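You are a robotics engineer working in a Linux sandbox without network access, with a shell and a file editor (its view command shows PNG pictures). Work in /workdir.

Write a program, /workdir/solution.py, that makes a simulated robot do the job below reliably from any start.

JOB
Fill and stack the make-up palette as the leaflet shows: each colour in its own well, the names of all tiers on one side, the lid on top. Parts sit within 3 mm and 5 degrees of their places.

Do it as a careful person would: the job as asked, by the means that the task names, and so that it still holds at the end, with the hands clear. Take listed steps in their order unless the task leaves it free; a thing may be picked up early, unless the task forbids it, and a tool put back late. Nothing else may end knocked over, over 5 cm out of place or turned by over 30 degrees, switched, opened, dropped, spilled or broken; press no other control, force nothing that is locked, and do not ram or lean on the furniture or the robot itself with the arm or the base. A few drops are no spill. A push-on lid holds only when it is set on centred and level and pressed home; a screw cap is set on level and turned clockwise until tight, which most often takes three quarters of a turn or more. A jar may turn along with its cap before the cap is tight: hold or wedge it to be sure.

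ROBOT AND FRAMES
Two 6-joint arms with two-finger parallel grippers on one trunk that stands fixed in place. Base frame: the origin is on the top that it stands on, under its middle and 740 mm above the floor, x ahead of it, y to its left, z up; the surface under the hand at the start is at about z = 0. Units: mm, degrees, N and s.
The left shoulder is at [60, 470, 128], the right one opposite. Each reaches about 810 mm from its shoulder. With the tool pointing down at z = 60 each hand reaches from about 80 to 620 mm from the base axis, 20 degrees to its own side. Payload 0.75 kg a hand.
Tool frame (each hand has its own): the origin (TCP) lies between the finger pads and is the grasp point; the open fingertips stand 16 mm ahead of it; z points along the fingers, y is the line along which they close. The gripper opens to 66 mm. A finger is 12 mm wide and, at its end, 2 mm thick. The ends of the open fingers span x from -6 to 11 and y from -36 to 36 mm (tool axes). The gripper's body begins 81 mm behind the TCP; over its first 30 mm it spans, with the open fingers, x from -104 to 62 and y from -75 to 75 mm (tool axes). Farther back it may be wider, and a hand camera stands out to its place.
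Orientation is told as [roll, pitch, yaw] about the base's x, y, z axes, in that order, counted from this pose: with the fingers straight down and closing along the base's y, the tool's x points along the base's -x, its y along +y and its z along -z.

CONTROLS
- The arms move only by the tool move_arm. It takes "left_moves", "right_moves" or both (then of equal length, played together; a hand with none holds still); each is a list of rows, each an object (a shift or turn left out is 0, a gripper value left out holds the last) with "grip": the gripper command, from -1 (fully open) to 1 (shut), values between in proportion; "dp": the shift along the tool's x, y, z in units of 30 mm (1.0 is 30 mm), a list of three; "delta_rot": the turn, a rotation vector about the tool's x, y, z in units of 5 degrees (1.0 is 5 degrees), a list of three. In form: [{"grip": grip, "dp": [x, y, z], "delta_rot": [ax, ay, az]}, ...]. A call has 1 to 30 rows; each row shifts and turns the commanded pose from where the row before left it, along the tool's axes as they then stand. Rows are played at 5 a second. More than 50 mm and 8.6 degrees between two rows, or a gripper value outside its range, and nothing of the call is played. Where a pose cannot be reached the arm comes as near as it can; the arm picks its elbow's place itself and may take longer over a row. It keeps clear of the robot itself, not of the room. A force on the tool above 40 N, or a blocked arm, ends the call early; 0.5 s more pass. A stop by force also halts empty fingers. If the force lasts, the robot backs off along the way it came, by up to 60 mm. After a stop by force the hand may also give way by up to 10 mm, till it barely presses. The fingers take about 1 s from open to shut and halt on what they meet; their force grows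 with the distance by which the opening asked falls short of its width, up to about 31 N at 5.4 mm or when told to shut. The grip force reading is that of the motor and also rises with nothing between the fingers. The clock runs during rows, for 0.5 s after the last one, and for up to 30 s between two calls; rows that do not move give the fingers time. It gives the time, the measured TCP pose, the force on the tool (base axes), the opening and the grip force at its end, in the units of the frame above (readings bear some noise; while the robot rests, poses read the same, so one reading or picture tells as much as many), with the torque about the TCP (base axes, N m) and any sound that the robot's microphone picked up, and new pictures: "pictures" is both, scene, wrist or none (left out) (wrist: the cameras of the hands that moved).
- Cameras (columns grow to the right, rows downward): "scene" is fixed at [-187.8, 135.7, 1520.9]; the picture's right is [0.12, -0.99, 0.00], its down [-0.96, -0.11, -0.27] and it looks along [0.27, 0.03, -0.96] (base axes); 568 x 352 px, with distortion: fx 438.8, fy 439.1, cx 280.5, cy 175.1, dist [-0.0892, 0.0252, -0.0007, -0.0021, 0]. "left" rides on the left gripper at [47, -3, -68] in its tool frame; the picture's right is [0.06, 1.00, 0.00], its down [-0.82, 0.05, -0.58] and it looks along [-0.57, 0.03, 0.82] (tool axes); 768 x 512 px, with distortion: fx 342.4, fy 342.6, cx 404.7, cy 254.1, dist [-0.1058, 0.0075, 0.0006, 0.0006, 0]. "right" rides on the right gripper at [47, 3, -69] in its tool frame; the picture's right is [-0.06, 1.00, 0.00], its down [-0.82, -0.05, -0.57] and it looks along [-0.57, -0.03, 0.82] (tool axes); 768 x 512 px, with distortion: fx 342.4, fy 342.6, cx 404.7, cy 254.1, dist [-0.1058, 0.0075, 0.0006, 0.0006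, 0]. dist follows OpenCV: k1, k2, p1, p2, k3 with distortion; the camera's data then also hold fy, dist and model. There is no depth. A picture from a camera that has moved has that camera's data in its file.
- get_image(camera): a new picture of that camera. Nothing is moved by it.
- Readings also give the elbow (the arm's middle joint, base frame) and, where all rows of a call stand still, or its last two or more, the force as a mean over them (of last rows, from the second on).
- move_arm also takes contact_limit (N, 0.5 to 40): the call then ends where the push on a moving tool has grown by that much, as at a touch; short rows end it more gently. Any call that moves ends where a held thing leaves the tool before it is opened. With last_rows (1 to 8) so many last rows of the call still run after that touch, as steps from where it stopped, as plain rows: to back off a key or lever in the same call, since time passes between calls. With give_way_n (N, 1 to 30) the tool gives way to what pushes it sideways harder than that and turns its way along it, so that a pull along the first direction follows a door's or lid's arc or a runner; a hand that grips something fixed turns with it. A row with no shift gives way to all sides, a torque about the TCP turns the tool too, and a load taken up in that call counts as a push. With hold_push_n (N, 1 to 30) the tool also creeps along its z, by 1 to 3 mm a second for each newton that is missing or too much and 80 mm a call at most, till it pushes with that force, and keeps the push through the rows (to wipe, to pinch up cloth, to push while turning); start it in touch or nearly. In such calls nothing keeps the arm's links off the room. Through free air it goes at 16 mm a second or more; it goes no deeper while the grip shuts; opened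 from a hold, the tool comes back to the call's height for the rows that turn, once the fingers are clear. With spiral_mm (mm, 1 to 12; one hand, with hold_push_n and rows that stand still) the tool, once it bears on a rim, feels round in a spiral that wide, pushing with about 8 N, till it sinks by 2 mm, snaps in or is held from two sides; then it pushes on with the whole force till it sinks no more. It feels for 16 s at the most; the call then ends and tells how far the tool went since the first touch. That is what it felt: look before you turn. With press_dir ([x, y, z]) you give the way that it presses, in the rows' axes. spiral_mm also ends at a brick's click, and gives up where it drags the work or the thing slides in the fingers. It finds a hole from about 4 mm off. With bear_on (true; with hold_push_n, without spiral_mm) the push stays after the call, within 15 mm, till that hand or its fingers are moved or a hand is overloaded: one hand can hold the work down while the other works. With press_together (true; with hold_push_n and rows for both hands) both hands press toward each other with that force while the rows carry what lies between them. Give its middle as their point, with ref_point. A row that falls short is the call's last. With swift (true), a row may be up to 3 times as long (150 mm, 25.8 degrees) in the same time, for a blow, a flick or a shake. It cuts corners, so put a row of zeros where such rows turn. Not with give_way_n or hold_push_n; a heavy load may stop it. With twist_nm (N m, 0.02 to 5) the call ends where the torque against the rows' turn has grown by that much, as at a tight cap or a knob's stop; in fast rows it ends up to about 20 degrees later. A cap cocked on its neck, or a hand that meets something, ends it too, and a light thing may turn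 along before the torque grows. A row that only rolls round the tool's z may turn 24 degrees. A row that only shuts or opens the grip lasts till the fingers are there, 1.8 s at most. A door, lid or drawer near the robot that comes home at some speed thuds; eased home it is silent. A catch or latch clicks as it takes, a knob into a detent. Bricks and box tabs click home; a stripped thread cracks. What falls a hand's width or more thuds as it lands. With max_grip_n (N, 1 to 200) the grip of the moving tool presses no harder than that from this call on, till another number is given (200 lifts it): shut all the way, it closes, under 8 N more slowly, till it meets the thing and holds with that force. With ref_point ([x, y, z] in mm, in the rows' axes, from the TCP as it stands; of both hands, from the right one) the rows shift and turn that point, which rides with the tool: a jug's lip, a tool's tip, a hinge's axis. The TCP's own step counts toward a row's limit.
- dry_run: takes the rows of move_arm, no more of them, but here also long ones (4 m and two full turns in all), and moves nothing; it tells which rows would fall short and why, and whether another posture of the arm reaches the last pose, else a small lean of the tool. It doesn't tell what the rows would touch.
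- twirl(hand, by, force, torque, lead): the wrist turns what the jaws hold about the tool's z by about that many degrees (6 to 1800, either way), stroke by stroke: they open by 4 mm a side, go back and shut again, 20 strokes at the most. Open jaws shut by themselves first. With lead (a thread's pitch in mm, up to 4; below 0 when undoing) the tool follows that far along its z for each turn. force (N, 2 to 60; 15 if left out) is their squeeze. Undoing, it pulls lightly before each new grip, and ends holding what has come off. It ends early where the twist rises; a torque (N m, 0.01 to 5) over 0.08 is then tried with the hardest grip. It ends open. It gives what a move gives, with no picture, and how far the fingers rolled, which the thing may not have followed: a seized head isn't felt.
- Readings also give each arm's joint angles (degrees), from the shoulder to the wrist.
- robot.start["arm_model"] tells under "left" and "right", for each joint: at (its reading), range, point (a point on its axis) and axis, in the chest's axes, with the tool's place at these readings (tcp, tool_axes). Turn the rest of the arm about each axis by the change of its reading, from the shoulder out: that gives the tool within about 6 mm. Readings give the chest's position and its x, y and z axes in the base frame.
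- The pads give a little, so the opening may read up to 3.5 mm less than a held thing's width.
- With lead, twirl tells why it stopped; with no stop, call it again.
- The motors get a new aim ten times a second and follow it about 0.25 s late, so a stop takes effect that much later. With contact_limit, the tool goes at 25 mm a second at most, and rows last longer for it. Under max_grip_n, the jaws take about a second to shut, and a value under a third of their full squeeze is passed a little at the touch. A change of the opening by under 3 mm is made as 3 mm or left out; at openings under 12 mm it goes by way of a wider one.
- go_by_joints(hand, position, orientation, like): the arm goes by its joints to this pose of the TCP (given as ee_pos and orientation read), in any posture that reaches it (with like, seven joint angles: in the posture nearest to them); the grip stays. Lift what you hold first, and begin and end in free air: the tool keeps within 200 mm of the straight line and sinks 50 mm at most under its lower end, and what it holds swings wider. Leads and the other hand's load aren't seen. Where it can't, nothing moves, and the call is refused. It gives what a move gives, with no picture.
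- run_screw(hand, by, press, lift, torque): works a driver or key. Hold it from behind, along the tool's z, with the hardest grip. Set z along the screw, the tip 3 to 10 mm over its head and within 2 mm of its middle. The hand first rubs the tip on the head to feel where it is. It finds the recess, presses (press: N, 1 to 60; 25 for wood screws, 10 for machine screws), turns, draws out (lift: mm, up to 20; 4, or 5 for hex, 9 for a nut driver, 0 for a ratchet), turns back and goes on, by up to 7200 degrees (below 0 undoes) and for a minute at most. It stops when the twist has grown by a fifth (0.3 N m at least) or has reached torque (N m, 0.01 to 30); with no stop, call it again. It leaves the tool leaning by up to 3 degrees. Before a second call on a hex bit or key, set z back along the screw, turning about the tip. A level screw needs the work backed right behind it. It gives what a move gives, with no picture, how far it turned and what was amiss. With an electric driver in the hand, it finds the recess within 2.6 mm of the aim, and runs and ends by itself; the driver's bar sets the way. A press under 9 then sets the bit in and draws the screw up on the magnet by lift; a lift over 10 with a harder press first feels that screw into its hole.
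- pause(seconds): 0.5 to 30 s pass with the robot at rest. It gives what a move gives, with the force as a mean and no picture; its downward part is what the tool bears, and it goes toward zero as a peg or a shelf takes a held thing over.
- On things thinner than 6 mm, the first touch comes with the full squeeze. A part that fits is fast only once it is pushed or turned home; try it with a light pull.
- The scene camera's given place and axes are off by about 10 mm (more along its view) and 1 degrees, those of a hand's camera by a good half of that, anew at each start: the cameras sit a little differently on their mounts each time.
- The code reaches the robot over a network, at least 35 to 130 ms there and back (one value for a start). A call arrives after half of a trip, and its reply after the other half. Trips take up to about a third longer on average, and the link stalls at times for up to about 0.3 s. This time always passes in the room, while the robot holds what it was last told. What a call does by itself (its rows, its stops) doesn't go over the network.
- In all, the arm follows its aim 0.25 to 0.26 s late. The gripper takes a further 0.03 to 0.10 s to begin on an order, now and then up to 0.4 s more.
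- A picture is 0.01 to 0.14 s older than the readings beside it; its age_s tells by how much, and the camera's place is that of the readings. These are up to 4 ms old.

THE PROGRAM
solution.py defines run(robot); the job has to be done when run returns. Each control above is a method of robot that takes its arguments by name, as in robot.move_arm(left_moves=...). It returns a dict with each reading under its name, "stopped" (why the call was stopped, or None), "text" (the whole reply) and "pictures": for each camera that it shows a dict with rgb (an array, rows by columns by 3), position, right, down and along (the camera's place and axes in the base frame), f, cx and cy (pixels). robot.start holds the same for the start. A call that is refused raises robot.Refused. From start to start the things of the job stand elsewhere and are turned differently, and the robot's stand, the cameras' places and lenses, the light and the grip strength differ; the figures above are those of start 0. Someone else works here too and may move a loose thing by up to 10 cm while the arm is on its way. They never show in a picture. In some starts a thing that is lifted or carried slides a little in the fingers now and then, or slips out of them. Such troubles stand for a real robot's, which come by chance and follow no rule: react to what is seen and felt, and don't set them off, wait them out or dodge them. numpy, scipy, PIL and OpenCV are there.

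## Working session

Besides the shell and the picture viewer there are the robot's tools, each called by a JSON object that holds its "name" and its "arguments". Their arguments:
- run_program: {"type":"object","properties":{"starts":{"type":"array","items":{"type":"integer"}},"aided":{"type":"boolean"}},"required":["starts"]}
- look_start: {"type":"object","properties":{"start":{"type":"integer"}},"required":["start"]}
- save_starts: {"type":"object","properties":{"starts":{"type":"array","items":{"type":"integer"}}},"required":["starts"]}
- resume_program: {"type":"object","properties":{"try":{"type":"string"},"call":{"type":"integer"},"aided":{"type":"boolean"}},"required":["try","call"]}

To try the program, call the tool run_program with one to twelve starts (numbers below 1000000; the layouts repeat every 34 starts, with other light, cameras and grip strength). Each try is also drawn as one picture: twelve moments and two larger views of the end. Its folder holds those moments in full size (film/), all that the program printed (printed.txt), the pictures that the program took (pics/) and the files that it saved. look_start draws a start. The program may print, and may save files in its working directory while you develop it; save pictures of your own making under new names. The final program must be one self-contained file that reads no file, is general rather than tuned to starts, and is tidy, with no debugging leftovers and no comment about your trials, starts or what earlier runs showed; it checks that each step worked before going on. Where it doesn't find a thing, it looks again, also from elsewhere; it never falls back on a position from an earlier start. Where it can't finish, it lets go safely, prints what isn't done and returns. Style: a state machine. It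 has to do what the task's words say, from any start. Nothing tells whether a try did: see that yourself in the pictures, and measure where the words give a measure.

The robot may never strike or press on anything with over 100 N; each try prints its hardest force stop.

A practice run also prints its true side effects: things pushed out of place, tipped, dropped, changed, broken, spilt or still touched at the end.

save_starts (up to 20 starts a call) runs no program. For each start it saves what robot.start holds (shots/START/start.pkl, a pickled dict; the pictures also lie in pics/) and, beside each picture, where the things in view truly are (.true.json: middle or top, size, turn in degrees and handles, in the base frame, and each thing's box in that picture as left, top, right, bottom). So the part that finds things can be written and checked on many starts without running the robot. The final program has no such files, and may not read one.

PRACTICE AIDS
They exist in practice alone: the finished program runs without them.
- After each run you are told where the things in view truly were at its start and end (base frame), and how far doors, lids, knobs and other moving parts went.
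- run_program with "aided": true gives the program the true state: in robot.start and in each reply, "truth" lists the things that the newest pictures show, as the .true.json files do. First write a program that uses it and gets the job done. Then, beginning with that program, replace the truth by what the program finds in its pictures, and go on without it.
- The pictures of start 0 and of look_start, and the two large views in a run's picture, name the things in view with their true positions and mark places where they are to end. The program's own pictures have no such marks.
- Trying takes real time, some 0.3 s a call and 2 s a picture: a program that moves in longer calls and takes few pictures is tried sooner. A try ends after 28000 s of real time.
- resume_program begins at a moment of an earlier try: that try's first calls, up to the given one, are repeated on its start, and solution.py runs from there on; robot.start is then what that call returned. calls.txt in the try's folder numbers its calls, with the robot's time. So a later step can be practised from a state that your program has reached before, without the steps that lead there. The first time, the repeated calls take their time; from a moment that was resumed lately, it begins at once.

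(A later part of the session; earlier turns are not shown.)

```bash
cd /workdir; cat src/z_job.py
```

```text
# ----------------------------------------------------------------------------------------- the job

# Tool poses of the left arm: heading and distance from its shoulder, height, spin, pitch and roll.
PARKED = (10, 260, 260, 0, 0, 0)
SURVEY = [(-25, 380, 250, 80, -20, 0), (-35, 330, 120, 50, 0, 0), (-75, 250, 240, 110, 20, 0),
          (-60, 520, 110, 100, 0, 0), (-75, 520, 260, 80, 20, -10), (-55, 580, 220, 20, -20, 0),
          (-55, 480, 110, -20, 0, 0), (-65, 580, 190, -40, -20, 5), (-45, 380, 110, -120, 0, 0),
          (-65, 580, 180, -100, 20, 10), (-35, 580, 220, -150, 20, 0), (-10, 510, 290, -150, 20, -15),
          (-10, 240, 220, -120, 20, 0), (-25, 410, 240, -40, 20, 5), (-35, 240, 250, -20, 20, 10),
          (15, 240, 220, -80, -20, 0)]
PATIENCE = 10                                   # setbacks with one part before the job is given up


def lookout(hand, heading, distance, z, spin, pitch, roll):
    side = SIDE[hand]
    position = carry(level(*shoulder(hand)[:2], 0, side * heading), [distance, 0, z])
    return tool_pose(position, side * (heading + spin), pitch, side * roll)


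class Job:
    """The state machine. Each state is a method that returns the next state, or None at the end."""

    def __init__(self, robot):
        self.robot = robot
        self.arms = [Arm(robot, hand) for hand in SIDE]
        self.arm = self.arms[0]                 # the arm at work; the other one is parked
        self.views, self.table, self.planner = [], None, None
        self.name, self.plan = "base", None
        self.held = None                        # the pose of the part in the fingers, in the tool's frame
        self.gripped = None                     # the picture that shows it so
        self.missing, self.named = set(), set()
        self.setbacks = Counter()

    def run(self):
        state = self.survey
        while state:
            if self.setbacks[self.name] >= 2 * PATIENCE:
                state = self.finish
            try:
                log(f'{state.__name__.upper()} {self.name} [call {REC.n}]')
                state = state()
            except (Blocked, self.robot.Refused, ValueError, cv2.error) as reason:
                self.setback(f"{state.__name__} ended early ({reason})")
                state = self.recover if state != self.finish else None
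        undone = [name for name in PALETTE if not self.table or name not in self.table.seated]
        print("Not in place: " + ", ".join(undone) if undone else "The palette is filled and closed.")

    def setback(self, what):
        self.setbacks[self.name] += 1
        if self.planner:
            self.planner.failed.append((self.name, self.arm.tool))
        print(f"{self.name}: {what}")

    # Moves and measures that several states share.

    @property
    def shape(self):
        return shape_of(self.name)

    @property
    def width(self):
        return width_across(self.name, self.plan.turn)

    @property
    def goal(self):
        """Where the part in the fingers is to go."""
        return (self.table.seat(self.name) if self.plan.spot is None else self.plan.spot) @ rot(2, self.plan.end_turn)

    def above_goal(self, height):
        return shift(*self.plan.dodge, height) @ self.goal @ inv(self.held)

    def roomy(self, tool):
        """The tool pose nearest to this one that is well off the leaflet, the pole and the arm's foot."""
        for centre, radius in berths(self.arm.hand):
            out = tool[:2, 3] - centre
            tool = shift(*out * max(radius / length(out) - 1, 0)) @ tool
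        return shift(min(self.table.front - 110 - tool[0, 3], 0)) @ tool

    def route(self, end):
        """Tool poses that lead to end above all parts, by way of places where the hand has room to turn."""
        start, poses = self.arm.tool, [end]
        turn = length(turn_of(inv(start) @ end))
        if self.table and (apart(start, end) > 25 or turn > 20):
            above = [shift(z=max(self.table.height + 40 - pose[2, 3], 0)) @ pose for pose in (start, end)]
            detour = [self.roomy(pose) for pose in above] if apart(start, end) > 100 or turn > 20 else []
            for pose in (above[1], *detour[::-1], above[0]):
                if min(np.abs(pose - other).max() for other in (start, poses[0])) > 2:
                    poses.insert(0, pose)
        return poses

    def park(self):
        self.arm.go(*self.route(lookout(self.arm.hand, *PARKED)), opening=FULL_OPENING)

    def look_from(self, arm, tool):
        if arm is not self.arm:
            self.park()
            self.arm = arm
        return arm.go(*self.route(tool), picture=True, opening=FULL_OPENING)

    def holding(self):
        return self.width - 4 < self.arm.opening < self.width + 2

    def fingertips(self):
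        """How high the lowest corner of the fingertips stands over the underside of the part that they hold."""
        corners = [(x, side * self.width / 2, TIP) for x in FINGER_EDGE[1:3, 0] for side in (-1, 1)]
        return carry(inv(self.held), corners)[:, 2].min()

    def hindrance(self, tool):
        """The cost of a tool pose with the part in the fingers."""
        room = self.table.from_fixtures(carry(tool @ self.held, self.shape.outline())).min()
        return strain(self.arm, tool) + crowding(self.table, [tool], [self.width], [self.name])[0] + max(15 - room, 0) ** 2 / 5

    def follow_held(self, view):
        """Measures the part in the fingers anew; tells whether it can still be seated as it is held."""
        share = 1.0
        if looks_shifted(self.gripped, view, self.shape, self.held):
            held, share = fit_held(view, self.shape, self.held, self.plan.turn)
            log('  held', (inv(self.held) @ held)[:3, 3], turn_of(inv(self.held) @ held), 'slid', round(length(carry(held, self.shape.outline()) - carry(self.held, self.shape.outline())).max(), 1), 'q', round(share, 2), 'opening', self.arm.opening)
            if share > 0.35:
                self.held, self.gripped = held, view
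        if share > 0.35 and self.holding() and (self.shape in SLABS or self.fingertips() > 1.5):
            return True
        self.setback("it does not sit well in the fingers")
        return False

    def sight_palette(self, view, pose):
        """Measures the palette past the part at this pose; it counts as missing till it is seen again."""
        top = self.table.slabs[-1]
        there = self.table.sight([view], top, [(self.shape, pose)])
        self.missing = self.missing - {top} if there else self.missing | {top}
        return there

    def flaw(self, view):
        """How far a picture shows the part off its seat, where 1 is too far, and the part's pose."""
        slab = self.shape in SLABS
        if not slab and not self.sight_palette(view, self.goal):
            return np.inf, self.goal
        doubt = (3.0, 2.0) if slab else (0.8, 6.0 if self.shape in PANS else 2.0)
        pose, share = self.table.fit([view], self.name, self.goal, 4.0, *doubt)
        top = self.shape.outline(z=self.shape.size[2])
        miss = carry(pose, top) - carry(self.goal, top)
        log('  check', miss.mean(0), 'tilt', round(tilt_of(pose), 1), 'high', round(miss[:, 2].max(), 1), 'q', round(share, 2), _true(self))
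        flaw = max(miss[:, 2].max() / (2.4 if self.shape is ROUND else 2.9), length(miss[:, :2].mean(0)) / (4.0 if slab else 2.4))
        return (flaw, pose) if share > 0.5 else (np.inf, self.goal)

    def let_go(self):
        self.arm.grip(min(self.width + 12, FULL_OPENING))
        self.held = None
        self.arm.rise(4, self.shape.size[2] + 2)

    # The states.

    def survey(self):
        """Both hands look at the table from many sides, which also tells how the arms truly stand."""
        for self.arm in self.arms:
            self.arm.anchor()
            self.park()
        aside = np.array([4, -10, 10, 10, 0, 0]) * self.setbacks[self.name]
        for self.arm in self.arms:
            self.views += [self.arm.go(lookout(self.arm.hand, *row + aside), picture=True) for row in SURVEY]
            self.park()
        if not calibrate(self.arms, self.views):
            self.setback("the pictures of the table do not agree")
            return self.survey if self.setbacks[self.name] < 3 else None
        self.table = Table(self.views)
        self.planner = Planner(self.arms, self.table)
        self.missing, self.views = set(PALETTE) - set(self.table.poses), []
        log('  missing', self.missing, 'front', self.table.front)
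        return self.choose

    def choose(self):
        """Takes up the next part of the leaflet, once it and the palette are known."""
        todo = [name for name in PALETTE if name not in self.table.seated]
        if not todo:
            return self.finish
        for self.name in (self.table.slabs[-1], todo[0]):
            if self.setbacks[self.name] >= PATIENCE:
                return self.finish
            if self.name in self.missing:
                return self.search
            if self.shape.wells and self.name not in self.named:
                return self.read_name
        self.arm.anchor()
        return self.make_room if self.shape in SLABS else self.prepare

    def make_room(self):
        """Before the palette grows higher, moves away the parts that it would hem in."""
        for name in list(PALETTE)[list(PALETTE).index(self.name) + 1:]:
            if name in self.missing and self.setbacks[name] < 3:
                self.name = name
                return self.search
            if self.setbacks[name] < 3 and (plan := self.planner.to_safety(name)):
                self.name, self.plan = name, plan
                log('  safety', name, self.plan.arm.hand, 'cost', round(self.plan.cost, 1), 'spot', self.plan.spot[:2, 3])
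                return self.approach
        return self.prepare

    def prepare(self):
        """Picks the arm and the grasp."""
        self.plan = self.planner.to_seat(self.name)
        log('  plan', self.plan.arm.hand, 'turn', self.plan.turn, self.plan.end_turn, 'lean', self.plan.lean, 'cost', round(self.plan.cost, 1), 'spot', self.plan.spot is not None and self.plan.spot[:2, 3])
        if self.plan.cost == np.inf:
            self.setback("it cannot be gripped where it is thought to be")
            self.missing.add(self.name)
            return self.choose
        return self.approach

    def lose(self, name):
        self.setback(f"the {name} is not where it was")
        self.missing.add(name)
        return self.choose

    def search(self):
        """Looks round the place where a part was last seen, then all over the table."""
        stands, views, before = [], [], self.table.poses.get(self.name)
        if before is not None:
            for yaw in np.roll((0, 90, 180, 270), self.setbacks[self.name] - 1):
                stands += self.planner.vantage(self.name, before[:3, 3], 150, yaw + np.array([0, -30, 30]), (0, -15))
        aside = np.array([4, -10, 10, 10, 0, 0]) * (1 + self.setbacks[self.name] % 3)
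        stands += [(arm, lookout(arm.hand, *row + aside)) for arm in self.arms for row in SURVEY]
        for arm, tool in stands:
            views = views[-3:] + [self.look_from(arm, tool)]
            self.table.note_pans(views[-1:], but=self.name)
            enough = views[-1:] if self.shape in PANS else views if len(views) > 1 else []
            if enough and self.table.find(enough, self.name):
                self.missing.remove(self.name)
                if before is None or abs(wrap(yaw_of(before) - yaw_of(self.table.poses[self.name]))) > 30:
                    self.named.discard(self.name)
                return self.choose
        self.setbacks[self.name] += PATIENCE // 2
        self.setback("it is nowhere to be seen")
        return self.choose

    def read_name(self):
        """Looks at a tier's long sides till it is plain which of them bears the name."""
        sides = []
        for turn in (0, 180):
            side = self.table.poses[self.name] @ rot(2, turn) @ shift(0, -self.shape.size[1] / 2, SHOULDER / 2)
            yaws = yaw_of(side) + 90 + np.array([0, -25, 25, -45, 45])
            sides += [(turn, *stand) for stand in self.planner.vantage(self.name, side[:3, 3], 85, yaws, (-15, -5, -25))]
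        strengths = {}
        for turn, arm, tool in sorted(sides, key=lambda side: side[1] is not self.arm):
            view = self.look_from(arm, tool)
            if not self.table.sight([view], self.name):
                return self.lose(self.name)
            strengths[turn] = lettering(view, self.table.poses[self.name] @ rot(2, turn))
            log('  lettering', strengths)
            if strengths[turn] > LEGIBLE:
                break
        if not strengths:
            self.setback("its sides cannot be seen")
            return self.finish
        turn = max((0, 180), key=lambda turn: strengths.get(turn, LEGIBLE / 2))
        self.table.put(self.name, self.table.poses[self.name] @ rot(2, turn))
        self.named.add(self.name)
        return self.choose

    def approach(self):
        """Hovers over the part and makes sure that it and its neighbours lie as planned."""
        name, table, before = self.name, self.table, self.table.poses[self.name]
        target = upright(before) @ self.plan.grasp
        crowded = crowding(table, [target], [self.width + 14], [name])[0]
        hover = shift(z=HOVER) @ target
        views = [self.look_from(self.plan.arm, hover @ shift(y=45))] if before[2, 3] >= RAISED else []
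        views.append(self.look_from(self.plan.arm, hover))
        table.note_pans(views, but=name)
        if not table.sight(views, name):
            return self.lose(name)
        if crowding(table, [target], [self.width + 14], [name])[0] > crowded + 3:
            self.setback("its neighbours have moved")
            return self.choose
        return self.grasp

    def grasp(self):
        """Takes a last look from just above the part, goes down and grips it."""
        arm, name, table = self.arm, self.name, self.table
        above = shift(z=24) @ upright(table.poses[name]) @ self.plan.grasp
        if not table.sight([arm.go(above, picture=True, opening=min(self.width + 16, FULL_OPENING))], name):
            return self.lose(name)
        pose = table.poses[name]
        target = upright(pose) @ self.plan.grasp
        arm.go(target)
        for _ in range(2):
            if abs(arm.tool[2, 3] - target[2, 3]) > 1.8:
                arm.go(shift(z=0.25 * (arm.tool[2, 3] - target[2, 3])) @ target)
        log('  at grasp', arm.tool[:3, 3] - target[:3, 3])
        if arm.tool[2, 3] < target[2, 3] + 5:
            view = arm.grip(0, self.shape.force, picture=True)
            aside = carry(inv(view.tool) @ pose, [0, 0, GRIP_HEIGHT])[1]
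            centred = shift(*-aside * view.tool[:3, 1]) @ pose
            pose, share = table.fit([view], name, centred, 4.0, 0.7, 1.0 + tilt_of(pose) + abs(self.plan.lean[1]) / 3)
            self.held, self.gripped = inv(view.tool) @ pose, view
            log('  gripped', arm.opening, (self.plan.grasp @ self.held)[:3, 3], turn_of(self.plan.grasp @ self.held), 'q', round(share, 2), 'tips', round(self.fingertips(), 1))
            if self.holding() and share > 0.35:
                table.poses[name] = pose
                return self.inspect
        self.setback("the fingers did not get it")
        self.let_go()
        return self.choose

    def inspect(self):
        """Makes sure that the fingers have the right part, and have it at the right height."""
        name, table, pose = self.name, self.table, self.table.poses[self.name]
        other = table.pan_in_hand(self.arm.view, name, pose) if self.shape in PANS else name
        if other != name:
            self.let_go()
            table.poses[other] = pose
            self.missing.discard(other)
            return self.lose(name)
        if pose[2, 3] < RAISED and not 2.5 < self.fingertips() < min(self.shape.size[2] - 3, 10) and self.setbacks[name] % 3 < 2:
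            self.setback("the fingers are not at the right height")
            self.let_go()
            return self.grasp
        return self.lift

    def lift(self):
        """Lifts the part and takes it over its goal."""
        self.arm.rise(4, 30)
        if self.plan.spot is not None:
            self.arm.go(*self.route(self.above_goal(30)))
            return self.lower
        return self.align

    def align(self):
        """Measures the palette and the part in the fingers in the same picture."""
        arm, hover, below = self.arm, self.above_goal(32), self.table.slabs[-1]
        across, beside = hover[:3, 1], (self.width + 66) / 2
        stands = []
        for ahead, aside in itertools.product((-50, 0, 40, 80), (0, -beside, beside, -beside - 20, beside + 20)):
            tool = shift(*ahead * np.cross([0, 0, 1], across) + aside * across) @ hover
            blindness = self.table.blindness(arm.view.moved_to(tool), below, [(self.shape, tool @ self.held)])
            stands.append((blindness + self.hindrance(tool) + self.planner.bad_luck(self.name, tool) + apart(tool, hover) / 30, tool))
        log('  stands', np.array([c for c, _ in stands]).round(1))
        tools = (tool for cost, tool in sorted(stands, key=lambda stand: stand[0]) if cost < np.inf and arm.clears(tool))
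        for tool in itertools.islice(tools, 3):
            view = arm.go(*self.route(tool), picture=True)
            if not self.follow_held(view):
                return self.put_back
            if self.sight_palette(view, view.tool @ self.held):
                return self.lower
            self.planner.failed.append((self.name, tool))
        self.lose(below)
        return self.put_back

    def lower(self):
        """Lines the part up just above its goal, then sets it straight down."""
        arm, outline, seating = self.arm, self.shape.outline(), self.plan.spot is None
        arm.go(self.above_goal(32))
        view = arm.go(self.above_goal(13), picture=seating)
        if seating and not self.follow_held(view):
            return self.put_back
        for height in (11, 10, 9, 8):
            miss = length((carry(arm.tool @ self.held, outline) - carry(self.goal, outline))[:, :2] - self.plan.dodge).max()
            log('  at', height, 'miss', round(miss, 2), arm.tool[:3, 3] - self.above_goal(0)[:3, 3])
            if miss < (3.0 if not seating else 1.5 if self.shape in SLABS else 1.0):
                break
            arm.go(self.above_goal(height))
        depth = DEPTH if seating and self.shape not in SLABS else 0.0
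        rest, home = max(depth - self.fingertips(), 0.0), self.above_goal(0)[2, 3]
        with suppress(Blocked):
            for push in (0.5, 3.0, 6.0):
                arm.go(self.above_goal(rest - push), contact_limit=25)
                log('  down', arm.tool[:3, 3] - self.above_goal(0)[:3, 3], 'tips', round(self.fingertips(), 1), 'F', arm.reply[arm.hand + '_contact_force'])
                if arm.tool[2, 3] < home + rest + 1.2:
                    break
        stuck, barred = arm.tool[2, 3] > home + 3.6, seating and arm.tool[2, 3] > home + 6.5
        if depth:
            held, share = fit_held(arm.look(), self.shape, self.held, self.plan.turn)
            points = carry(arm.tool @ held, outline)
            swing = (points - carry(arm.tool @ self.held, outline))[:, 2]
            log('  swing', round(np.ptp(swing), 1), (inv(self.held) @ held)[:3, 3], turn_of(inv(self.held) @ held), 'q', round(share, 2), self.plan.dodge, _true(self))
            caught = np.ptp(swing) > max(2.0, 0.05 * self.shape.size[0])
            if share > 0.35 and caught:
                downhill = (swing.mean() - swing) @ points[:, :2]
                self.plan.dodge += 0.6 * downhill / length(downhill)
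            if share > 0.35 and (caught or swing.mean() > 3.0):
                self.held, self.gripped, stuck = held, arm.view, True
        if barred or stuck and self.setbacks[self.name] % 3 < 2:
            self.setback("it does not go down")
            regrip = seating and (self.setbacks[self.name] % 3 == 0 or tilt_of(self.plan.grasp @ self.held) > 12)
            return self.put_back if regrip else self.lift
        return self.release

    def put_back(self):
        """Returns the part to where it was taken from or, if that was not the bare table, to a free spot."""
        self.arm.grip(0, self.shape.force)
        if not self.holding():
            return self.recover
        spot = upright(self.table.poses[self.name])
        if spot[2, 3] >= RAISED:
            spots = [free @ rot(2, turn) for free in self.planner.free_spots(self.name, 6) for turn in range(0, 360, self.shape.step)]
            spot = min(spots, key=lambda free: self.hindrance(free @ inv(self.held)), default=spot)
        self.plan.spot, self.plan.end_turn = spot, 0
        return self.lift

    def release(self):
        self.table.poses[self.name] = self.goal
        self.let_go()
        return self.check if self.plan.spot is None else self.choose

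    def check(self):
        """Looks whether the part sits down in its place, from three sides if that is in doubt."""
        name, table = self.name, self.table
        looks = [self.flaw(self.arm.rise(32, picture=True, opening=FULL_OPENING))]
        if looks[0][0] > 0.75:
            top, yaw = carry(self.goal, [0, 0, self.shape.size[2]]), yaw_of(self.arm.tool @ POINTING_DOWN)
            for turn in (50, -50):
                for stand in self.planner.vantage(name, top, 65, yaw + turn * np.array([1, 0.5, 1.5, 2, 3]), (0, -10, 10)):
                    looks.append(self.flaw(self.look_from(*stand)))
        flaw, pose = sorted(looks, key=lambda look: look[0])[len(looks) // 2]
        if flaw < (1.0 if self.setbacks[name] < 4 else 1.2):
            table.seated.append(name)
            table.put(table.slabs[-1], upright(pose) if self.shape in SLABS else table.poses[table.slabs[-1]])
        else:
            self.setback("it does not sit in its place")
            table.poses[name] = shift(z=2.0) @ pose
        return self.choose

    def recover(self):
        """Goes on after a move that ended early, or after the part has left the fingers."""
        if not self.table:
            return self.survey if self.setbacks[self.name] < 3 else None
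        if self.held is not None:
            self.arm.grip(0, self.shape.force)
            log('  opening', self.arm.opening)
            if self.holding():
                return self.put_back
            self.table.poses[self.name] = upright(self.arm.tool @ self.held, 0.0)
            self.held = None
            self.lose(self.name)
        self.arm.rise(4, 40)
        return self.choose

    def finish(self):
        """Sets down what the fingers may still hold, and takes the hand away."""
        if self.held is not None:
            with suppress(Blocked):
                self.arm.go(upright(self.arm.tool @ self.held, 0.0) @ inv(self.held), contact_limit=20)
            self.let_go()
        self.park()


def run(robot):
    Job(robot).run()
```

```bash
cd /workdir; cat src/h_arm.py src/i_table.py
```

```text
# -------------------------------------------------------------------------------------------- arms

JOINT_RANGE = np.array([(-165, 165), (-95, 68), (17, 168), (-120, 120), (14, 123), (-168, 168)], float)


class Blocked(Exception):
    """A move ended early."""


def in_range(joints):
    """The least distance of any joint from the end of its range."""
    return min((joints - JOINT_RANGE[:, 0]).min(), (JOINT_RANGE[:, 1] - joints).min())


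def lead(joints, pull):
    """By how much the commands have to lead the soft joints; pull is 1 to move one forward, -1 backward."""
    reach = carry(rot(1, joints[1]) @ shift(*UPPER_ARM) @ rot(1, joints[2]), [0, 0, FOREARM])[0]
    sag = np.array([0.0, 0.22 - 0.00335 * reach, -0.3, 0.0, -0.04, 0.0])
    return sag + pull * np.array([0.18, 0.22 + 0.00205 * reach, 0.48, 0.2, 0.29, 0.22])


def berths(hand):
    """The arm's foot and the pole, each with the distance at which a tier can be turned beside it."""
    return (shoulder(hand)[:2], 225.0), (np.zeros(2), 175.0)


def between(hand, start, end):
    """Tool poses from start to end. The wrist goes straight, but round the arm's foot and the pole."""
    def heading(points):
        return np.degrees(np.arctan2(*(points - shoulder(hand)[:2]).T[::-1]))

    def describe(pose):
        yaw, pitch, roll = Rotation.from_matrix((pose @ POINTING_DOWN)[:3, :3]).as_euler("ZYX", degrees=True)
        wrist = carry(pose, [0, 0, -HAND])[:2]
        return np.r_[wrist, pose[2, 3], wrap(yaw - heading(wrist)), pitch, roll]

    dense = np.linspace(describe(start), describe(end), 201)
    yaws, pitches = np.radians([dense[:, 3] + heading(dense[:, :2]), dense[:, 4]])
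    to_tool = -HAND * np.transpose(np.sin(pitches) * [np.cos(yaws), np.sin(yaws)])
    for offset in (0, to_tool):
        for centre, radius in berths(hand):
            out = dense[:, :2] + offset - centre
            least = np.linspace(*np.minimum(length(out[[0, -1]]), radius), len(out))
            dense[:, :2] += out * np.maximum(least / length(out) - 1, 0)[:, None]
    dense[:, 3] += np.unwrap(heading(dense[:, :2]), period=360)
    change = np.diff(dense, axis=0)
    effort = np.r_[0, np.cumsum(np.maximum(length(change[:, :3]) / 40, length(change[:, 3:]) / 7.5) + 1e-9)]
    marks = np.linspace(0, effort[-1], int(np.ceil(effort[-1])) + 1)[1:]
    poses = [tool_pose(row[:3], *row[3:]) for row in np.transpose([np.interp(marks, effort, c) for c in dense.T])]
    return [shift(*HAND * pose[:2, 2]) @ pose for pose in poses]


def row_for(change):
    return {"dp": (change[:3, 3] / 30).tolist(), "delta_rot": (turn_of(change) / 5).tolist()}


class Arm(Build):
    """One arm. Its methods take true tool poses; aim is the pose last commanded, as the robot reads it."""

    EASE = (0.55, 0.25, 0.1, 0.03, 0.0)         # what is left of a move's last step after each of its rows

    def __init__(self, robot, hand):
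        super().__init__(hand, robot.start)
        self.robot, self.reply = robot, robot.start
        self.aim, self.view = read_tool(self.reply, hand), None
        self.cleared = {}
        self.trim = np.zeros((2, 6))            # the sag and the friction that the joints have lately had beyond the usual

    @property
    def joints(self):
        return inverse(self.hand, read_tool(self.reply, self.hand))

    @property
    def tool(self):
        return self.true_pose(self.joints)

    @property
    def opening(self):
        return self.reply[self.hand + "_width"]

    def _command(self, joints, pull=0.0):
        return joints + lead(joints, pull) + self.trim[0] + pull * self.trim[1]

    def anchor(self):
        """Makes the commanded pose known again by commanding the arm to stay where it is."""
        aim = forward(self.hand, self._command(self.joints))
        angles = Rotation.from_matrix((aim @ POINTING_DOWN)[:3, :3]).as_euler("xyz", degrees=True)
        with suppress(self.robot.Refused):
            self.reply = self.robot.go_by_joints(hand=self.hand, position=aim[:3, 3].tolist(), orientation=angles.tolist(),
                                                 like=self.reply[self.hand + "_joint angles"])
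            self.aim = aim

    def _play(self, rows, picture=False, **options):
        for first in range(0, len(rows), 30):
            last = first + 30 >= len(rows)
            self.reply = self.robot.move_arm(**{self.hand + "_moves": rows[first:first + 30]}, **options,
                                             pictures="wrist" if picture and last else "none")
            if self.reply["stopped"]:
                self.aim = read_tool(self.reply, self.hand)
                raise Blocked(self.reply["stopped"])
            if "out of reach" in self.reply["text"]:
                self.aim = forward(self.hand, self._command(self.joints))
                self.anchor()
                raise Blocked("the arm fell short")
        if picture:
            self.view = View(self, self.reply)
        return self.view

    def _rows_to(self, command):
        """Rows that take the commanded pose to these joints."""
        start = inverse(self.hand, self.aim)
        change = inv(self.aim) @ forward(self.hand, command)
        count = int(max(length(change[:3, 3]) / 48, length(turn_of(change)) / 8.3)) + 1
        rows = []
        for joints in np.linspace(start, command, count + 1)[1:]:
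            change, self.aim = inv(self.aim) @ forward(self.hand, joints), forward(self.hand, joints)
            rows.append(row_for(change))
        return rows

    def clears(self, tool):
        """Whether the robot lets the hand take this pose, which it may not near the arm's own foot."""
        out = tool[:2, 3] - shoulder(self.hand)[:2]
        if length(out) > 245:
            return True
        joints = self.joints_for(shift(*-4 * out / length(out)) @ tool)
        key = tuple(joints.round())
        if key not in self.cleared:
            poses = [forward(self.hand, step) for step in np.linspace(inverse(self.hand, self.aim), joints, 7)]
            rows = [row_for(inv(before) @ after) for before, after in zip(poses, poses[1:])]
            short = re.search(r"fall short: row ([\d, ]+)", self.robot.dry_run(**{self.hand + "_moves": rows})["text"])
            self.cleared[key] = not short or str(len(rows)) not in short[1]
        return self.cleared[key]

    def go(self, *poses, picture=False, opening=None, **options):
        """Moves through the poses, leading each joint by its friction, and eases to rest. Gives the latest View."""
        path = [self.joints] + [self.joints_for(pose) for start, end in zip((self.tool, *poses), poses)
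                                for pose in between(self.hand, start, end)]
        path[-1:] = [path[-1] + rest * (path[-2] - path[-1]) for rest in self.EASE]
        rows, pull = [], np.zeros(6)
        for before, joints in zip(path, path[1:]):
            pull = np.clip(pull + 8 * (joints - before), -1, 1)
            rows += self._rows_to(self._command(joints, pull))
        if opening is not None:
            rows[0]["grip"] = 1 - 2 * opening / FULL_OPENING
        view = self._play(rows + [{}] * 2, picture, **options)
        if not options:
            miss = np.clip(path[-1] - self.joints, -0.6, 0.6) * (np.abs(pull) == 1)
            self.trim += 0.16 * np.array([miss, miss * pull])
        return view

    def grip(self, opening, force=200, picture=False):
        """Takes the strain off the joints, so that the hand stays put, and moves the fingers."""
        rows = self._rows_to(self._command(self.joints)) + [{"grip": 1 - 2 * opening / FULL_OPENING}, {}]
        return self._play(rows, picture, max_grip_n=force)

    def look(self):
        return self._play([{}], True)

    def rise(self, *heights, **options):
        """Goes straight up, through these heights above where it is."""
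        return self.go(*(shift(z=height) @ self.tool for height in heights), **options)

# --------------------------------------------------------------------------------------- the table

def upright(pose, z=None):
    """A part's pose with its tilt taken out, and at the height z if that is given."""
    x, y, middle = carry(pose, [0, 0, GRIP_HEIGHT])
    return level(x, y, middle - GRIP_HEIGHT if z is None else z, yaw_of(pose))


class Table:
    """Where the parts were last seen, which of them are in the palette, and what else stands in the way."""

    LEAN = 0.5                                  # the leaflet leans back by this much of its height

    def __init__(self, views):
        self.poses, self.seated = {}, ["base"]
        chart = Map(views, 0.0)
        covered = np.uint8((chart.votes(View.is_wood) < 0.3) & (chart.points[..., 0] > 440))
        fixed = cv2.morphologyEx(covered, cv2.MORPH_OPEN, np.ones((31, 31)))
        self.corner = chart.low
        self.open_space = cv2.distanceTransform(1 - fixed, cv2.DIST_L2, 5) * Map.CELL
        ahead = chart.points[(fixed > 0) & (np.abs(chart.points[..., 1]) < 400), 0]
        self.front = ahead.min(initial=chart.points[..., 0].max())
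        self.note_pans(views)
        for name in PALETTE:
            if name not in self.poses:
                self.find(views, name)

    @property
    def slabs(self):
        """The slabs that the palette has so far, from the bottom up."""
        return [name for name in self.seated if shape_of(name) in SLABS]

    @property
    def height(self):
        return max(map(self.top_of, self.poses), default=BASE.size[2])

    def top_of(self, name):
        return self.poses[name][2, 3] + shape_of(name).size[2]

    def ground(self, point, names):
        """The height of the highest of these parts at a point's place, or of the table."""
        return max((self.top_of(name) for name in names if self.from_part(point * [1, 1, 0], name) < 0), default=0.0)

    def seat(self, name):
        tier, place = place_of(name)
        return self.poses[tier] @ place

    def at_turn_of(self, name):
        """The table as it will be when all parts before this one are in the palette."""
        table = copy(self)
        table.poses = dict(self.poses)
        for part in list(PALETTE)[1:list(PALETTE).index(name)]:
            table.poses[part] = table.seat(part)
        return table

    def from_fixtures(self, points):
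        """How far points are from the leaflet and the other things at the back, and from the robot's pole and feet."""
        cells = (points[..., :2] - self.LEAN * points[..., 2:] * [1, 0] - self.corner) / Map.CELL
        last = np.array(self.open_space.shape[::-1]) - 1
        posts = [((0, 0), 54, 40)] + [(shoulder(hand)[:2], 105, 78) for hand in SIDE]
        gaps = [length(points[..., :2] - centre) - np.maximum(foot - 0.3 * points[..., 2], shaft) for centre, foot, shaft in posts]
        return np.min([sample(self.open_space, np.clip(cells, 0, last)), *gaps], 0)

    def may_hold(self, pose):
        """Whether a part could lie here: off the fixtures and within an arm's reach."""
        reach = min(length(pose[:2, 3] - shoulder(hand)[:2]) for hand in SIDE)
        return self.from_fixtures(pose[:3, 3]) > 0 and reach < 730 and pose[0, 3] < self.front + 120

    def from_part(self, points, name):
        shape, local = shape_of(name), carry(inv(self.poses[name]), points)
        radius = shape.size[1] / 2 if shape is ROUND else 0.0
        out = np.abs(local[..., :2]) - np.array(shape.size[:2]) / 2 + radius
        aside = length(np.maximum(out, 0)) + np.minimum(out.max(-1), 0) - radius
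        return np.maximum(aside, local[..., 2] - shape.size[2])

    def clearance(self, points, ignore=()):
        parts = [self.from_part(points, name) for name in self.poses if name not in ignore]
        return np.min([self.from_fixtures(points), *parts], 0)

    def note(self, name, pose):
        """Notes a part's pose, turned as nearly as before as its looks allow."""
        if name in self.poses:
            turn = yaw_of(self.poses[name]) - yaw_of(pose)
            pose = pose @ rot(2, turn if shape_of(name) is ROUND else 180 * np.round(turn / 180))
        self.put(name, pose)

    def put(self, name, pose):
        """Notes a part's pose; with the palette's highest slab goes all that is in the palette."""
        self.poses[name] = pose
        if name in self.seated:
            for count, slab in enumerate(self.slabs[::-1]):
                self.poses[slab] = shift(z=-count * SHOULDER) @ pose
            for part in self.seated:
                if shape_of(part) not in SLABS:
                    self.poses[part] = self.seat(part)

    def _contents(self, name):
        """The shapes and places of the parts in a tier."""
        return [(shape_of(part), place_of(part)[1]) for part in self.seated[1:] if place_of(part)[0] == name]

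    def blindness(self, view, name, screens):
        """The cost of a picture for showing few near edges that tell a tier's place, along its length and across it."""
        pose = self.poses[name]
        points, outward = edges_in_sight(view, shape_of(name), pose, self._contents(name), screens)
        nearness = (120 / length(carry(pose, points) - view.camera[:3, 3])) ** 2
        return (40 / (1 + nearness @ (np.abs(outward[:, :2]) > 0.7))).sum() + 20 * (len(points) < 40)

    def fit(self, views, name, pose, reach, rise=0.7, tilt=0.01, screens=()):
        """Fits a part's edges to pictures, near a pose whose height and tilt are in doubt by so much.

        Gives the pose and how well it is borne out: over a half where the part is there."""
        shape, spread = shape_of(name), np.array([reach, reach, rise, *np.broadcast_to(tilt, 2), reach])
        if shape in PANS:
            return fit_face(views, shape, pose, reach, spread)
        return fit_edges(views, shape, pose, reach, spread, self._contents(name), screens)

    def has_colour(self, views, name, pose):
        """Whether the pictures show a part's own colour at this pose, as far as they show the place."""
        shape, colour = PALETTE[name]
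        points = shape.outline(-4.0 if shape is APPLICATOR else -7.0, shape.size[2])
        points = carry(pose, points[np.abs(points[:, 0]) < shape.face[0] / 2])
        verdicts = []
        for view in views:
            rgb = view.colours(points)
            if len(rgb) > 5 and shape in PANS:
                verdicts.append(name in Pan(view, shape, pose, gaps_of(view, np.median(rgb, 0))).names())
            elif len(rgb) > 5:
                rivals = [np.median(view.gap(rgb, PALETTE[other][1])) for other in alike(name)]
                verdicts.append(np.median(view.gap(rgb, colour)) < min(1.8, min(rivals) + 0.25))
        return any(verdicts) or not verdicts

    def ends_there(self, view, name, pose, screens):
        """Whether a slab ends as the pose has it: no slice of its top shows the table, none beyond it the slab's colour."""
        shape, colour = PALETTE[name]
        contents = [(part, pose @ place) for part, place in self._contents(name)]
        everything = [(shape_of(other), place) for other, place in {**self.poses, name: pose}.items()]
        for slices, heights, hidden, beyond in ((np.arange(-93, 94, 6), shape.size[2], contents, False),
                                                ((-107, 107), (0, shape.size[2]), everything, True)):
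            points = np.stack(np.meshgrid(slices, np.linspace(-20, 20, 14), heights, indexing="ij"), -1)
            pixels = view.project(carry(pose, points))
            rgb, shown = sample(view.rgb, pixels), view.shows(pixels, [*screens, *hidden])
            own, wood = view.gap(rgb, colour) < 1.3, view.is_wood(rgb)
            washed_out = (rgb[..., 0] > CLIPPED) & (rgb[..., 2] <= CLIPPED)
            amiss = own & ~wood & ~washed_out if beyond else wood & ~own
            if np.any((shown & amiss).sum((1, 2)) > 0.6 * shown.sum((1, 2)) + 2.5):
                return False
        return True

    def borne_out(self, views, name, pose, share, screens=()):
        """Whether a fitted pose stands the tests of edges, colour and length."""
        return (share > 0.5 and (name in self.seated or self.has_colour(views, name, pose))
                and (shape_of(name) not in SLABS or all(self.ends_there(view, name, pose, screens) for view in views)))

    def pan_in_hand(self, view, name, pose):
        """Which pan this is, judged in the hand's own shadow, where there is no glare."""
        shape, shaded = shape_of(name), copy(view)
        shaded.wood = view.wood - 0.4
        gaps = gaps_of(shaded, np.median(view.colours(carry(pose, shape.outline(-7.0, shape.size[2]))), 0))
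        loose = [other for other in PALETTE if shape_of(other) is shape and other not in self.seated]
        return min(loose, key=lambda other: gaps[other] - 0.15 * (other == name))

    def sight(self, views, name, screens=()):
        """Measures a part anew; tells whether the pictures show it near where it was."""
        pose = self.poses[name]
        if name in self.seated:
            pose, share = self.fit(views, name, upright(pose, SHOULDER * self.slabs.index(name)), 5.0, screens=screens)
        elif pose[2, 3] < RAISED:
            pose, share = self.fit(views, name, upright(pose, 0.0), 5.0, screens=screens)
        else:
            pose, share = self.fit(views, name, pose, 5.0, 4.0, (1.0 if shape_of(name) is APPLICATOR else 10.0, 10.0), screens)
        there = self.borne_out(views, name, pose, share, screens)
        log('  sight', name, pose[:3, 3], round(yaw_of(pose), 1), 'moved', (inv(self.poses[name]) @ pose)[:3, 3], 'tilt', round(tilt_of(pose), 1), 'q', round(share, 2), there)
        if there:
            self.note(name, pose)
        return there

    def note_pans(self, views, but=None):
        """Notes the loose pans that the pictures show beyond doubt, each where most of them show it."""
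        seen = {}
        for view in views:
            for pan in pans_in(view):
                if len(pan.names()) == 1 and pan.among_wood() and self.may_hold(pan.at(0)):
                    seen.setdefault(pan.names()[0], []).insert(0, pan.at(0))
        for name, poses in seen.items():
            pose = min(poses, key=lambda pose: sum(min(apart(pose, other), 8) for other in poses))
            if name not in self.seated and name != but and apart(pose, self.poses.get(name, pose)) < 130:
                self.note(name, pose)

    def find(self, views, name):
        """Looks for a part anywhere in the pictures; tells whether it is there."""
        for pose in self._pans(views, name) if shape_of(name) in PANS else self._long_parts(views, name):
            if self.may_hold(pose):
                self.note(name, pose)
                log('  found', name, pose[:3, 3], round(yaw_of(pose), 1))
                return True
        return False

    def _pans(self, views, name):
        covered = self.seated[:self.seated.index(self.slabs[-1])]
        others = [other for other in self.poses if other != name and other not in covered]
        for view in views[::-1]:
            for pan in pans_in(view, self.height):
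                if name in pan.names():
                    rests = [pan.at(z) for z in {0.0, *map(self.top_of, others)}]
                    rests = [pose for pose in rests if self.ground(pose[:3, 3], others) == pose[2, 3]]
                    pose = min(rests, key=lambda pose: apart(pose, pan.pose), default=pan.pose)
                    rivals = [other for other in others if pan.gaps[other] < pan.gaps[name] + 0.35]
                    sight_line = np.linspace(pose[:3, 3], pan.pose[:3, 3], 5) * [1, 1, 0]
                    if all(self.from_part(sight_line, other).min() > -2 for other in rivals):
                        yield pose

    def _long_parts(self, views, name):
        shape, stack = shape_of(name), SHOULDER * (len(self.slabs) - 1)
        taken = [self.poses[other] for other in alike(name) if other in self.poses]
        for z in [stack] if name in self.seated else [0.0, stack + SHOULDER + 3, 6.0]:
            doubt = (6.0, 5.0) if z > 0 and name not in self.seated else ()
            for score, x, y, yaw in Map(views, z + (6 if shape is APPLICATOR else 19)).places(name, 3):
                pose = level(x, y, z, yaw)
                if score > 0.3 and all(apart(pose, other) > 10 or abs(z - other[2, 3]) > 12 for other in taken):
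                    marks = carry(pose, np.outer(np.linspace(-0.4, 0.4, 5), [shape.size[0], 0, 0]))
                    near = sorted(views, key=lambda view: length(view.camera[:3, 3] - pose[:3, 3]) / (len(view.colours(marks)) + 0.1))[:2]
                    fits = [self.fit(near, name, pose @ shift(along), 5.0, *doubt) for along in (0, -9, 9)]
                    pose, share = max(fits, key=lambda fit: fit[1])
                    if self.borne_out(near, name, pose, share):
                        yield pose
```

```bash
cd /workdir; cat src/j_plan.py; grep -n "INJECT silver" runs/036_start119/out.txt; awk '/INJECT silver/{f=1} f' runs/036_start119/out.txt | cut -c1-170 | head -40
```

```text
# ---------------------------------------------------------------------------------------- planning

PAD = np.array([3.5, 0.0, 13.0])                # the spot between the fingertips that grips (tool frame)
PITCHES = (0, -10, 10, -20, 20, -28, 28, -35, 35)
ROLLS = (0, -10, 10, -18, 18)                   # only an applicator is slim enough to be gripped with a roll
HOVER = 50.0
RELAY_COST = 6.0
TOUCHING = 12.0

# Points of the gripper's +y half when it is shut: x, y, z, whether they open with it, and the room they want.
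GRIPPER = np.array([(x, y, z, opens, room) for xs, ys, z, opens, room in [
    ((-1.3, 3.7, 8.7), (0, 2), 16, 1, 4), ((-5, 11), (5,), 6, 1, 4), ((-10, 14), (12,), -8, 1, 5),
    ((-19, 19), (22,), -32, 1, 8), ((-20, 30), (30, 50), -41, 1, 8), ((40, 62), (0, 20), -58, 0, 10),
    ((-104, -50, 0, 62), (0, 40, 75), -81, 0, 20), ((-104, 62), (0, 75), -125, 0, 20),
    ((-45, 45), (0, 45), -200, 0, 20)] for x in xs for y in ys], float)


def grasp_at(turn, pitch, roll):
    """The tool's pose in the frame of a part that it grips."""
    return tool_pose((0, 0, GRIP_HEIGHT + max(abs(pitch) / 30, abs(roll) / 20)), turn, pitch, roll) @ shift(*-PAD)


def width_across(name, turn):
    shape = shape_of(name)
    return shape.size[0] if shape is BLUSH and turn % 180 else shape.size[1]


def strain(arm, tool):
    """The cost of a tool pose to the arm; it is infinite beyond the joints' ranges."""
    joints = arm.joints_for(tool)
    room, stretch = in_range(joints), max(48 - joints[2], 0)
    return max(14 - room, 0) ** 2 / 20 + (stretch / 12) ** 2 if room > 0 else np.inf


def crowding(table, tools, openings, ignore=()):
    """The cost of tool poses for coming near other things; it is TOUCHING where they touch."""
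    half = GRIPPER[:, :3] + np.multiply.outer(np.array(openings) / 2, GRIPPER[:, 3:4] * [0, 1, 0])
    points = np.array([carry(tool, np.vstack([own, own * [1, -1, 1]])) for tool, own in zip(tools, half)])
    room = (table.clearance(points, ignore) / np.tile(GRIPPER[:, 4], 2)).min(1)
    return TOUCHING * np.maximum(1 - room, 0) ** 2


@dataclass
class Plan:
    """How a part is moved: the arm, its grasp, and the part's turn on its seat or on a free spot."""
    cost: float
    arm: Arm
    turn: int
    lean: tuple
    end_turn: int
    spot: np.ndarray = None
    dodge: tuple = (0.0, 0.0)                   # a shift of the aim, away from a rim that has caught the part

    @property
    def grasp(self):
        return grasp_at(self.turn, *self.lean)


class Planner:
    def __init__(self, arms, table):
        self.arms, self.table = arms, table
        self.failed = []                        # the parts and tool poses of all setbacks

    def bad_luck(self, name, tool):
        """The cost of a tool pose for being like one that has failed with this part."""
        return sum(5 * (part == name and apart(tool, other) < 15 and length(turn_of(inv(tool) @ other)) < 25)
                   for part, other in self.failed)

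    def holds(self, name, pose, rolls=ROLLS):
        """For each way of holding a part (arm, lean, turn), the least cost of doing so at a pose, and the turn."""
        shape = shape_of(name)
        leans = itertools.product(PITCHES, rolls if shape is APPLICATOR else (0,))
        ways = list(itertools.product(leans, range(0, 360, shape.step)))
        tools = [pose @ grasp_at(turn, *lean) for lean, turn in ways]
        openings = [min(width_across(name, turn) + 14, FULL_OPENING) for _, turn in ways]
        ignore = [other for other in self.table.poses if other == name or self.table.top_of(other) < pose[2, 3] + DEPTH + 1]
        options = []
        for (lean, turn), tool, cost in zip(ways, tools, crowding(self.table, tools, openings, ignore)):
            awkward = (lean[0] / 13) ** 2 + (lean[1] / 8) ** 2 + (width_across(name, turn) > shape.size[1])
            cost += awkward + self.bad_luck(name, tool) if cost < TOUCHING else np.inf
            for arm in self.arms:
                options.append((cost + max(strain(arm, tool), strain(arm, shift(z=HOVER) @ tool)), arm, lean, turn, tool))
        best = {}
        for cost, arm, lean, turn, tool in sorted(options, key=lambda option: option[0]):
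            hold = arm, lean, turn % shape.symmetry
            if cost < best.setdefault(hold, (np.inf, turn))[0] and arm.clears(tool):
                best[hold] = cost, turn
        return best

    @staticmethod
    def join(start, end, spot=None):
        """The best plan for the holds at two places."""
        hold = min(end, key=lambda hold: start[hold][0] + end[hold][0])
        return Plan(start[hold][0] + end[hold][0], hold[0], start[hold][1], hold[1], end[hold][1] - start[hold][1], spot)

    def free_spots(self, name, count):
        """Poses on the bare table that both arms reach, the handiest first."""
        shape = shape_of(name)
        spots = [level(x, y, 0, yaw) for x in range(120, 440, 20) for y in range(-140, 141, 20)
                 for yaw in range(0, 180, 180 if shape is ROUND else 30)]
        outlines = np.array([carry(spot, shape.outline(z=1.0)[::2]) for spot in spots])
        room = self.table.clearance(outlines, [name]).min(1)
        reach = np.max([length(outlines[..., :2] - shoulder(hand)[:2]).max(1) for hand in SIDE], 0)
        chosen = []
        for k in np.argsort(reach + 4 * np.maximum(40 - room, 0)):
            if room[k] > 16 and all(apart(spots[k], other) > 50 or abs(yaw_of(spots[k]) - yaw_of(other)) > 40 for other in chosen):
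                chosen.append(spots[k])
                if len(chosen) == count:
                    break
        return chosen

    def to_seat(self, name):
        """The plan that takes a part to its seat, or first to a free spot where it can be gripped anew."""
        start = self.holds(name, upright(self.table.poses[name]))
        end = self.holds(name, self.table.seat(name), rolls=(0,))
        plans = [self.join(start, end)]
        if plans[0].cost > RELAY_COST:
            for spot in self.free_spots(name, 6):
                between_them = self.holds(name, spot)
                plans.append(self.join(start, between_them, spot))
                plans[-1].cost += self.join(between_them, end).cost + RELAY_COST
        return min(plans, key=lambda plan: plan.cost)

    def to_safety(self, name):
        """The plan that takes a part to a free spot before the growing palette hems it in; None if there is no need."""
        def cost_at_its_turn(pose):
            return min(later.holds(name, pose).values())[0]

        later, pose = Planner(self.arms, self.table.at_turn_of(name)), upright(self.table.poses[name])
        cost = cost_at_its_turn(pose)
        if cost < RELAY_COST:
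            return None
        start, plans = self.holds(name, pose), []
        for spot in self.free_spots(name, 10):
            plans.append(self.join(start, self.holds(name, spot), spot))
            plans[-1].cost += cost_at_its_turn(spot) + RELAY_COST / 2
        return min((plan for plan in plans if plan.cost < cost), key=lambda plan: plan.cost, default=None)

    def vantage(self, name, point, distance, yaws, pitches):
        """The best arm and tool pose to show a point between the open fingers, in a list that is empty if there is none."""
        ways = list(itertools.product(yaws, pitches))
        tools = [tool_pose(point, yaw, pitch) @ shift(0.5 * distance, 0, -0.87 * distance - TIP) for yaw, pitch in ways]
        costs = crowding(self.table, [shift(z=-15) @ tool for tool in tools], [FULL_OPENING] * len(tools))
        found = [(cost + strain(arm, tool) + k / 100, arm, tool) for k, (tool, cost) in enumerate(zip(tools, costs)) for arm in self.arms]
        found = sorted((entry for entry in found if entry[0] < TOUCHING), key=lambda entry: entry[0] + self.bad_luck(name, entry[2]))
        return list(itertools.islice(((arm, tool) for _, arm, tool in found if arm.clears(tool)), 1))
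460:  INJECT silver pan 366 z 102
  INJECT silver pan 366 z 102
silver pan: align ended early (the held thing left the tool (forced))
RECOVER silver pan [call 366]
  opening 0.0
silver pan: the silver pan is not where it was
CHOOSE silver pan [call 368]
SEARCH silver pan [call 368]
silver pan: search ended early (the arm fell short)
RECOVER silver pan [call 389]
silver pan: recover ended early (the arm fell short)
RECOVER silver pan [call 391]
silver pan: recover ended early (the arm fell short)
RECOVER silver pan [call 393]
silver pan: recover ended early (the arm fell short)
RECOVER silver pan [call 395]
silver pan: recover ended early (the arm fell short)
RECOVER silver pan [call 397]
silver pan: recover ended early (the arm fell short)
RECOVER silver pan [call 399]
silver pan: recover ended early (the arm fell short)
RECOVER silver pan [call 401]
silver pan: recover ended early (the arm fell short)
RECOVER silver pan [call 403]
silver pan: recover ended early (the arm fell short)
RECOVER silver pan [call 405]
silver pan: recover ended early (the arm fell short)
RECOVER silver pan [call 407]
silver pan: recover ended early (the arm fell short)
RECOVER silver pan [call 409]
silver pan: recover ended early (the arm fell short)
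RECOVER silver pan [call 411]
silver pan: recover ended early (the arm fell short)
RECOVER silver pan [call 413]
silver pan: recover ended early (the arm fell short)
RECOVER silver pan [call 415]
silver pan: recover ended early (the arm fell short)
RECOVER silver pan [call 417]
silver pan: recover ended early (the arm fell short)
RECOVER silver pan [call 419]
silver pan: recover ended early (the arm fell short)
```

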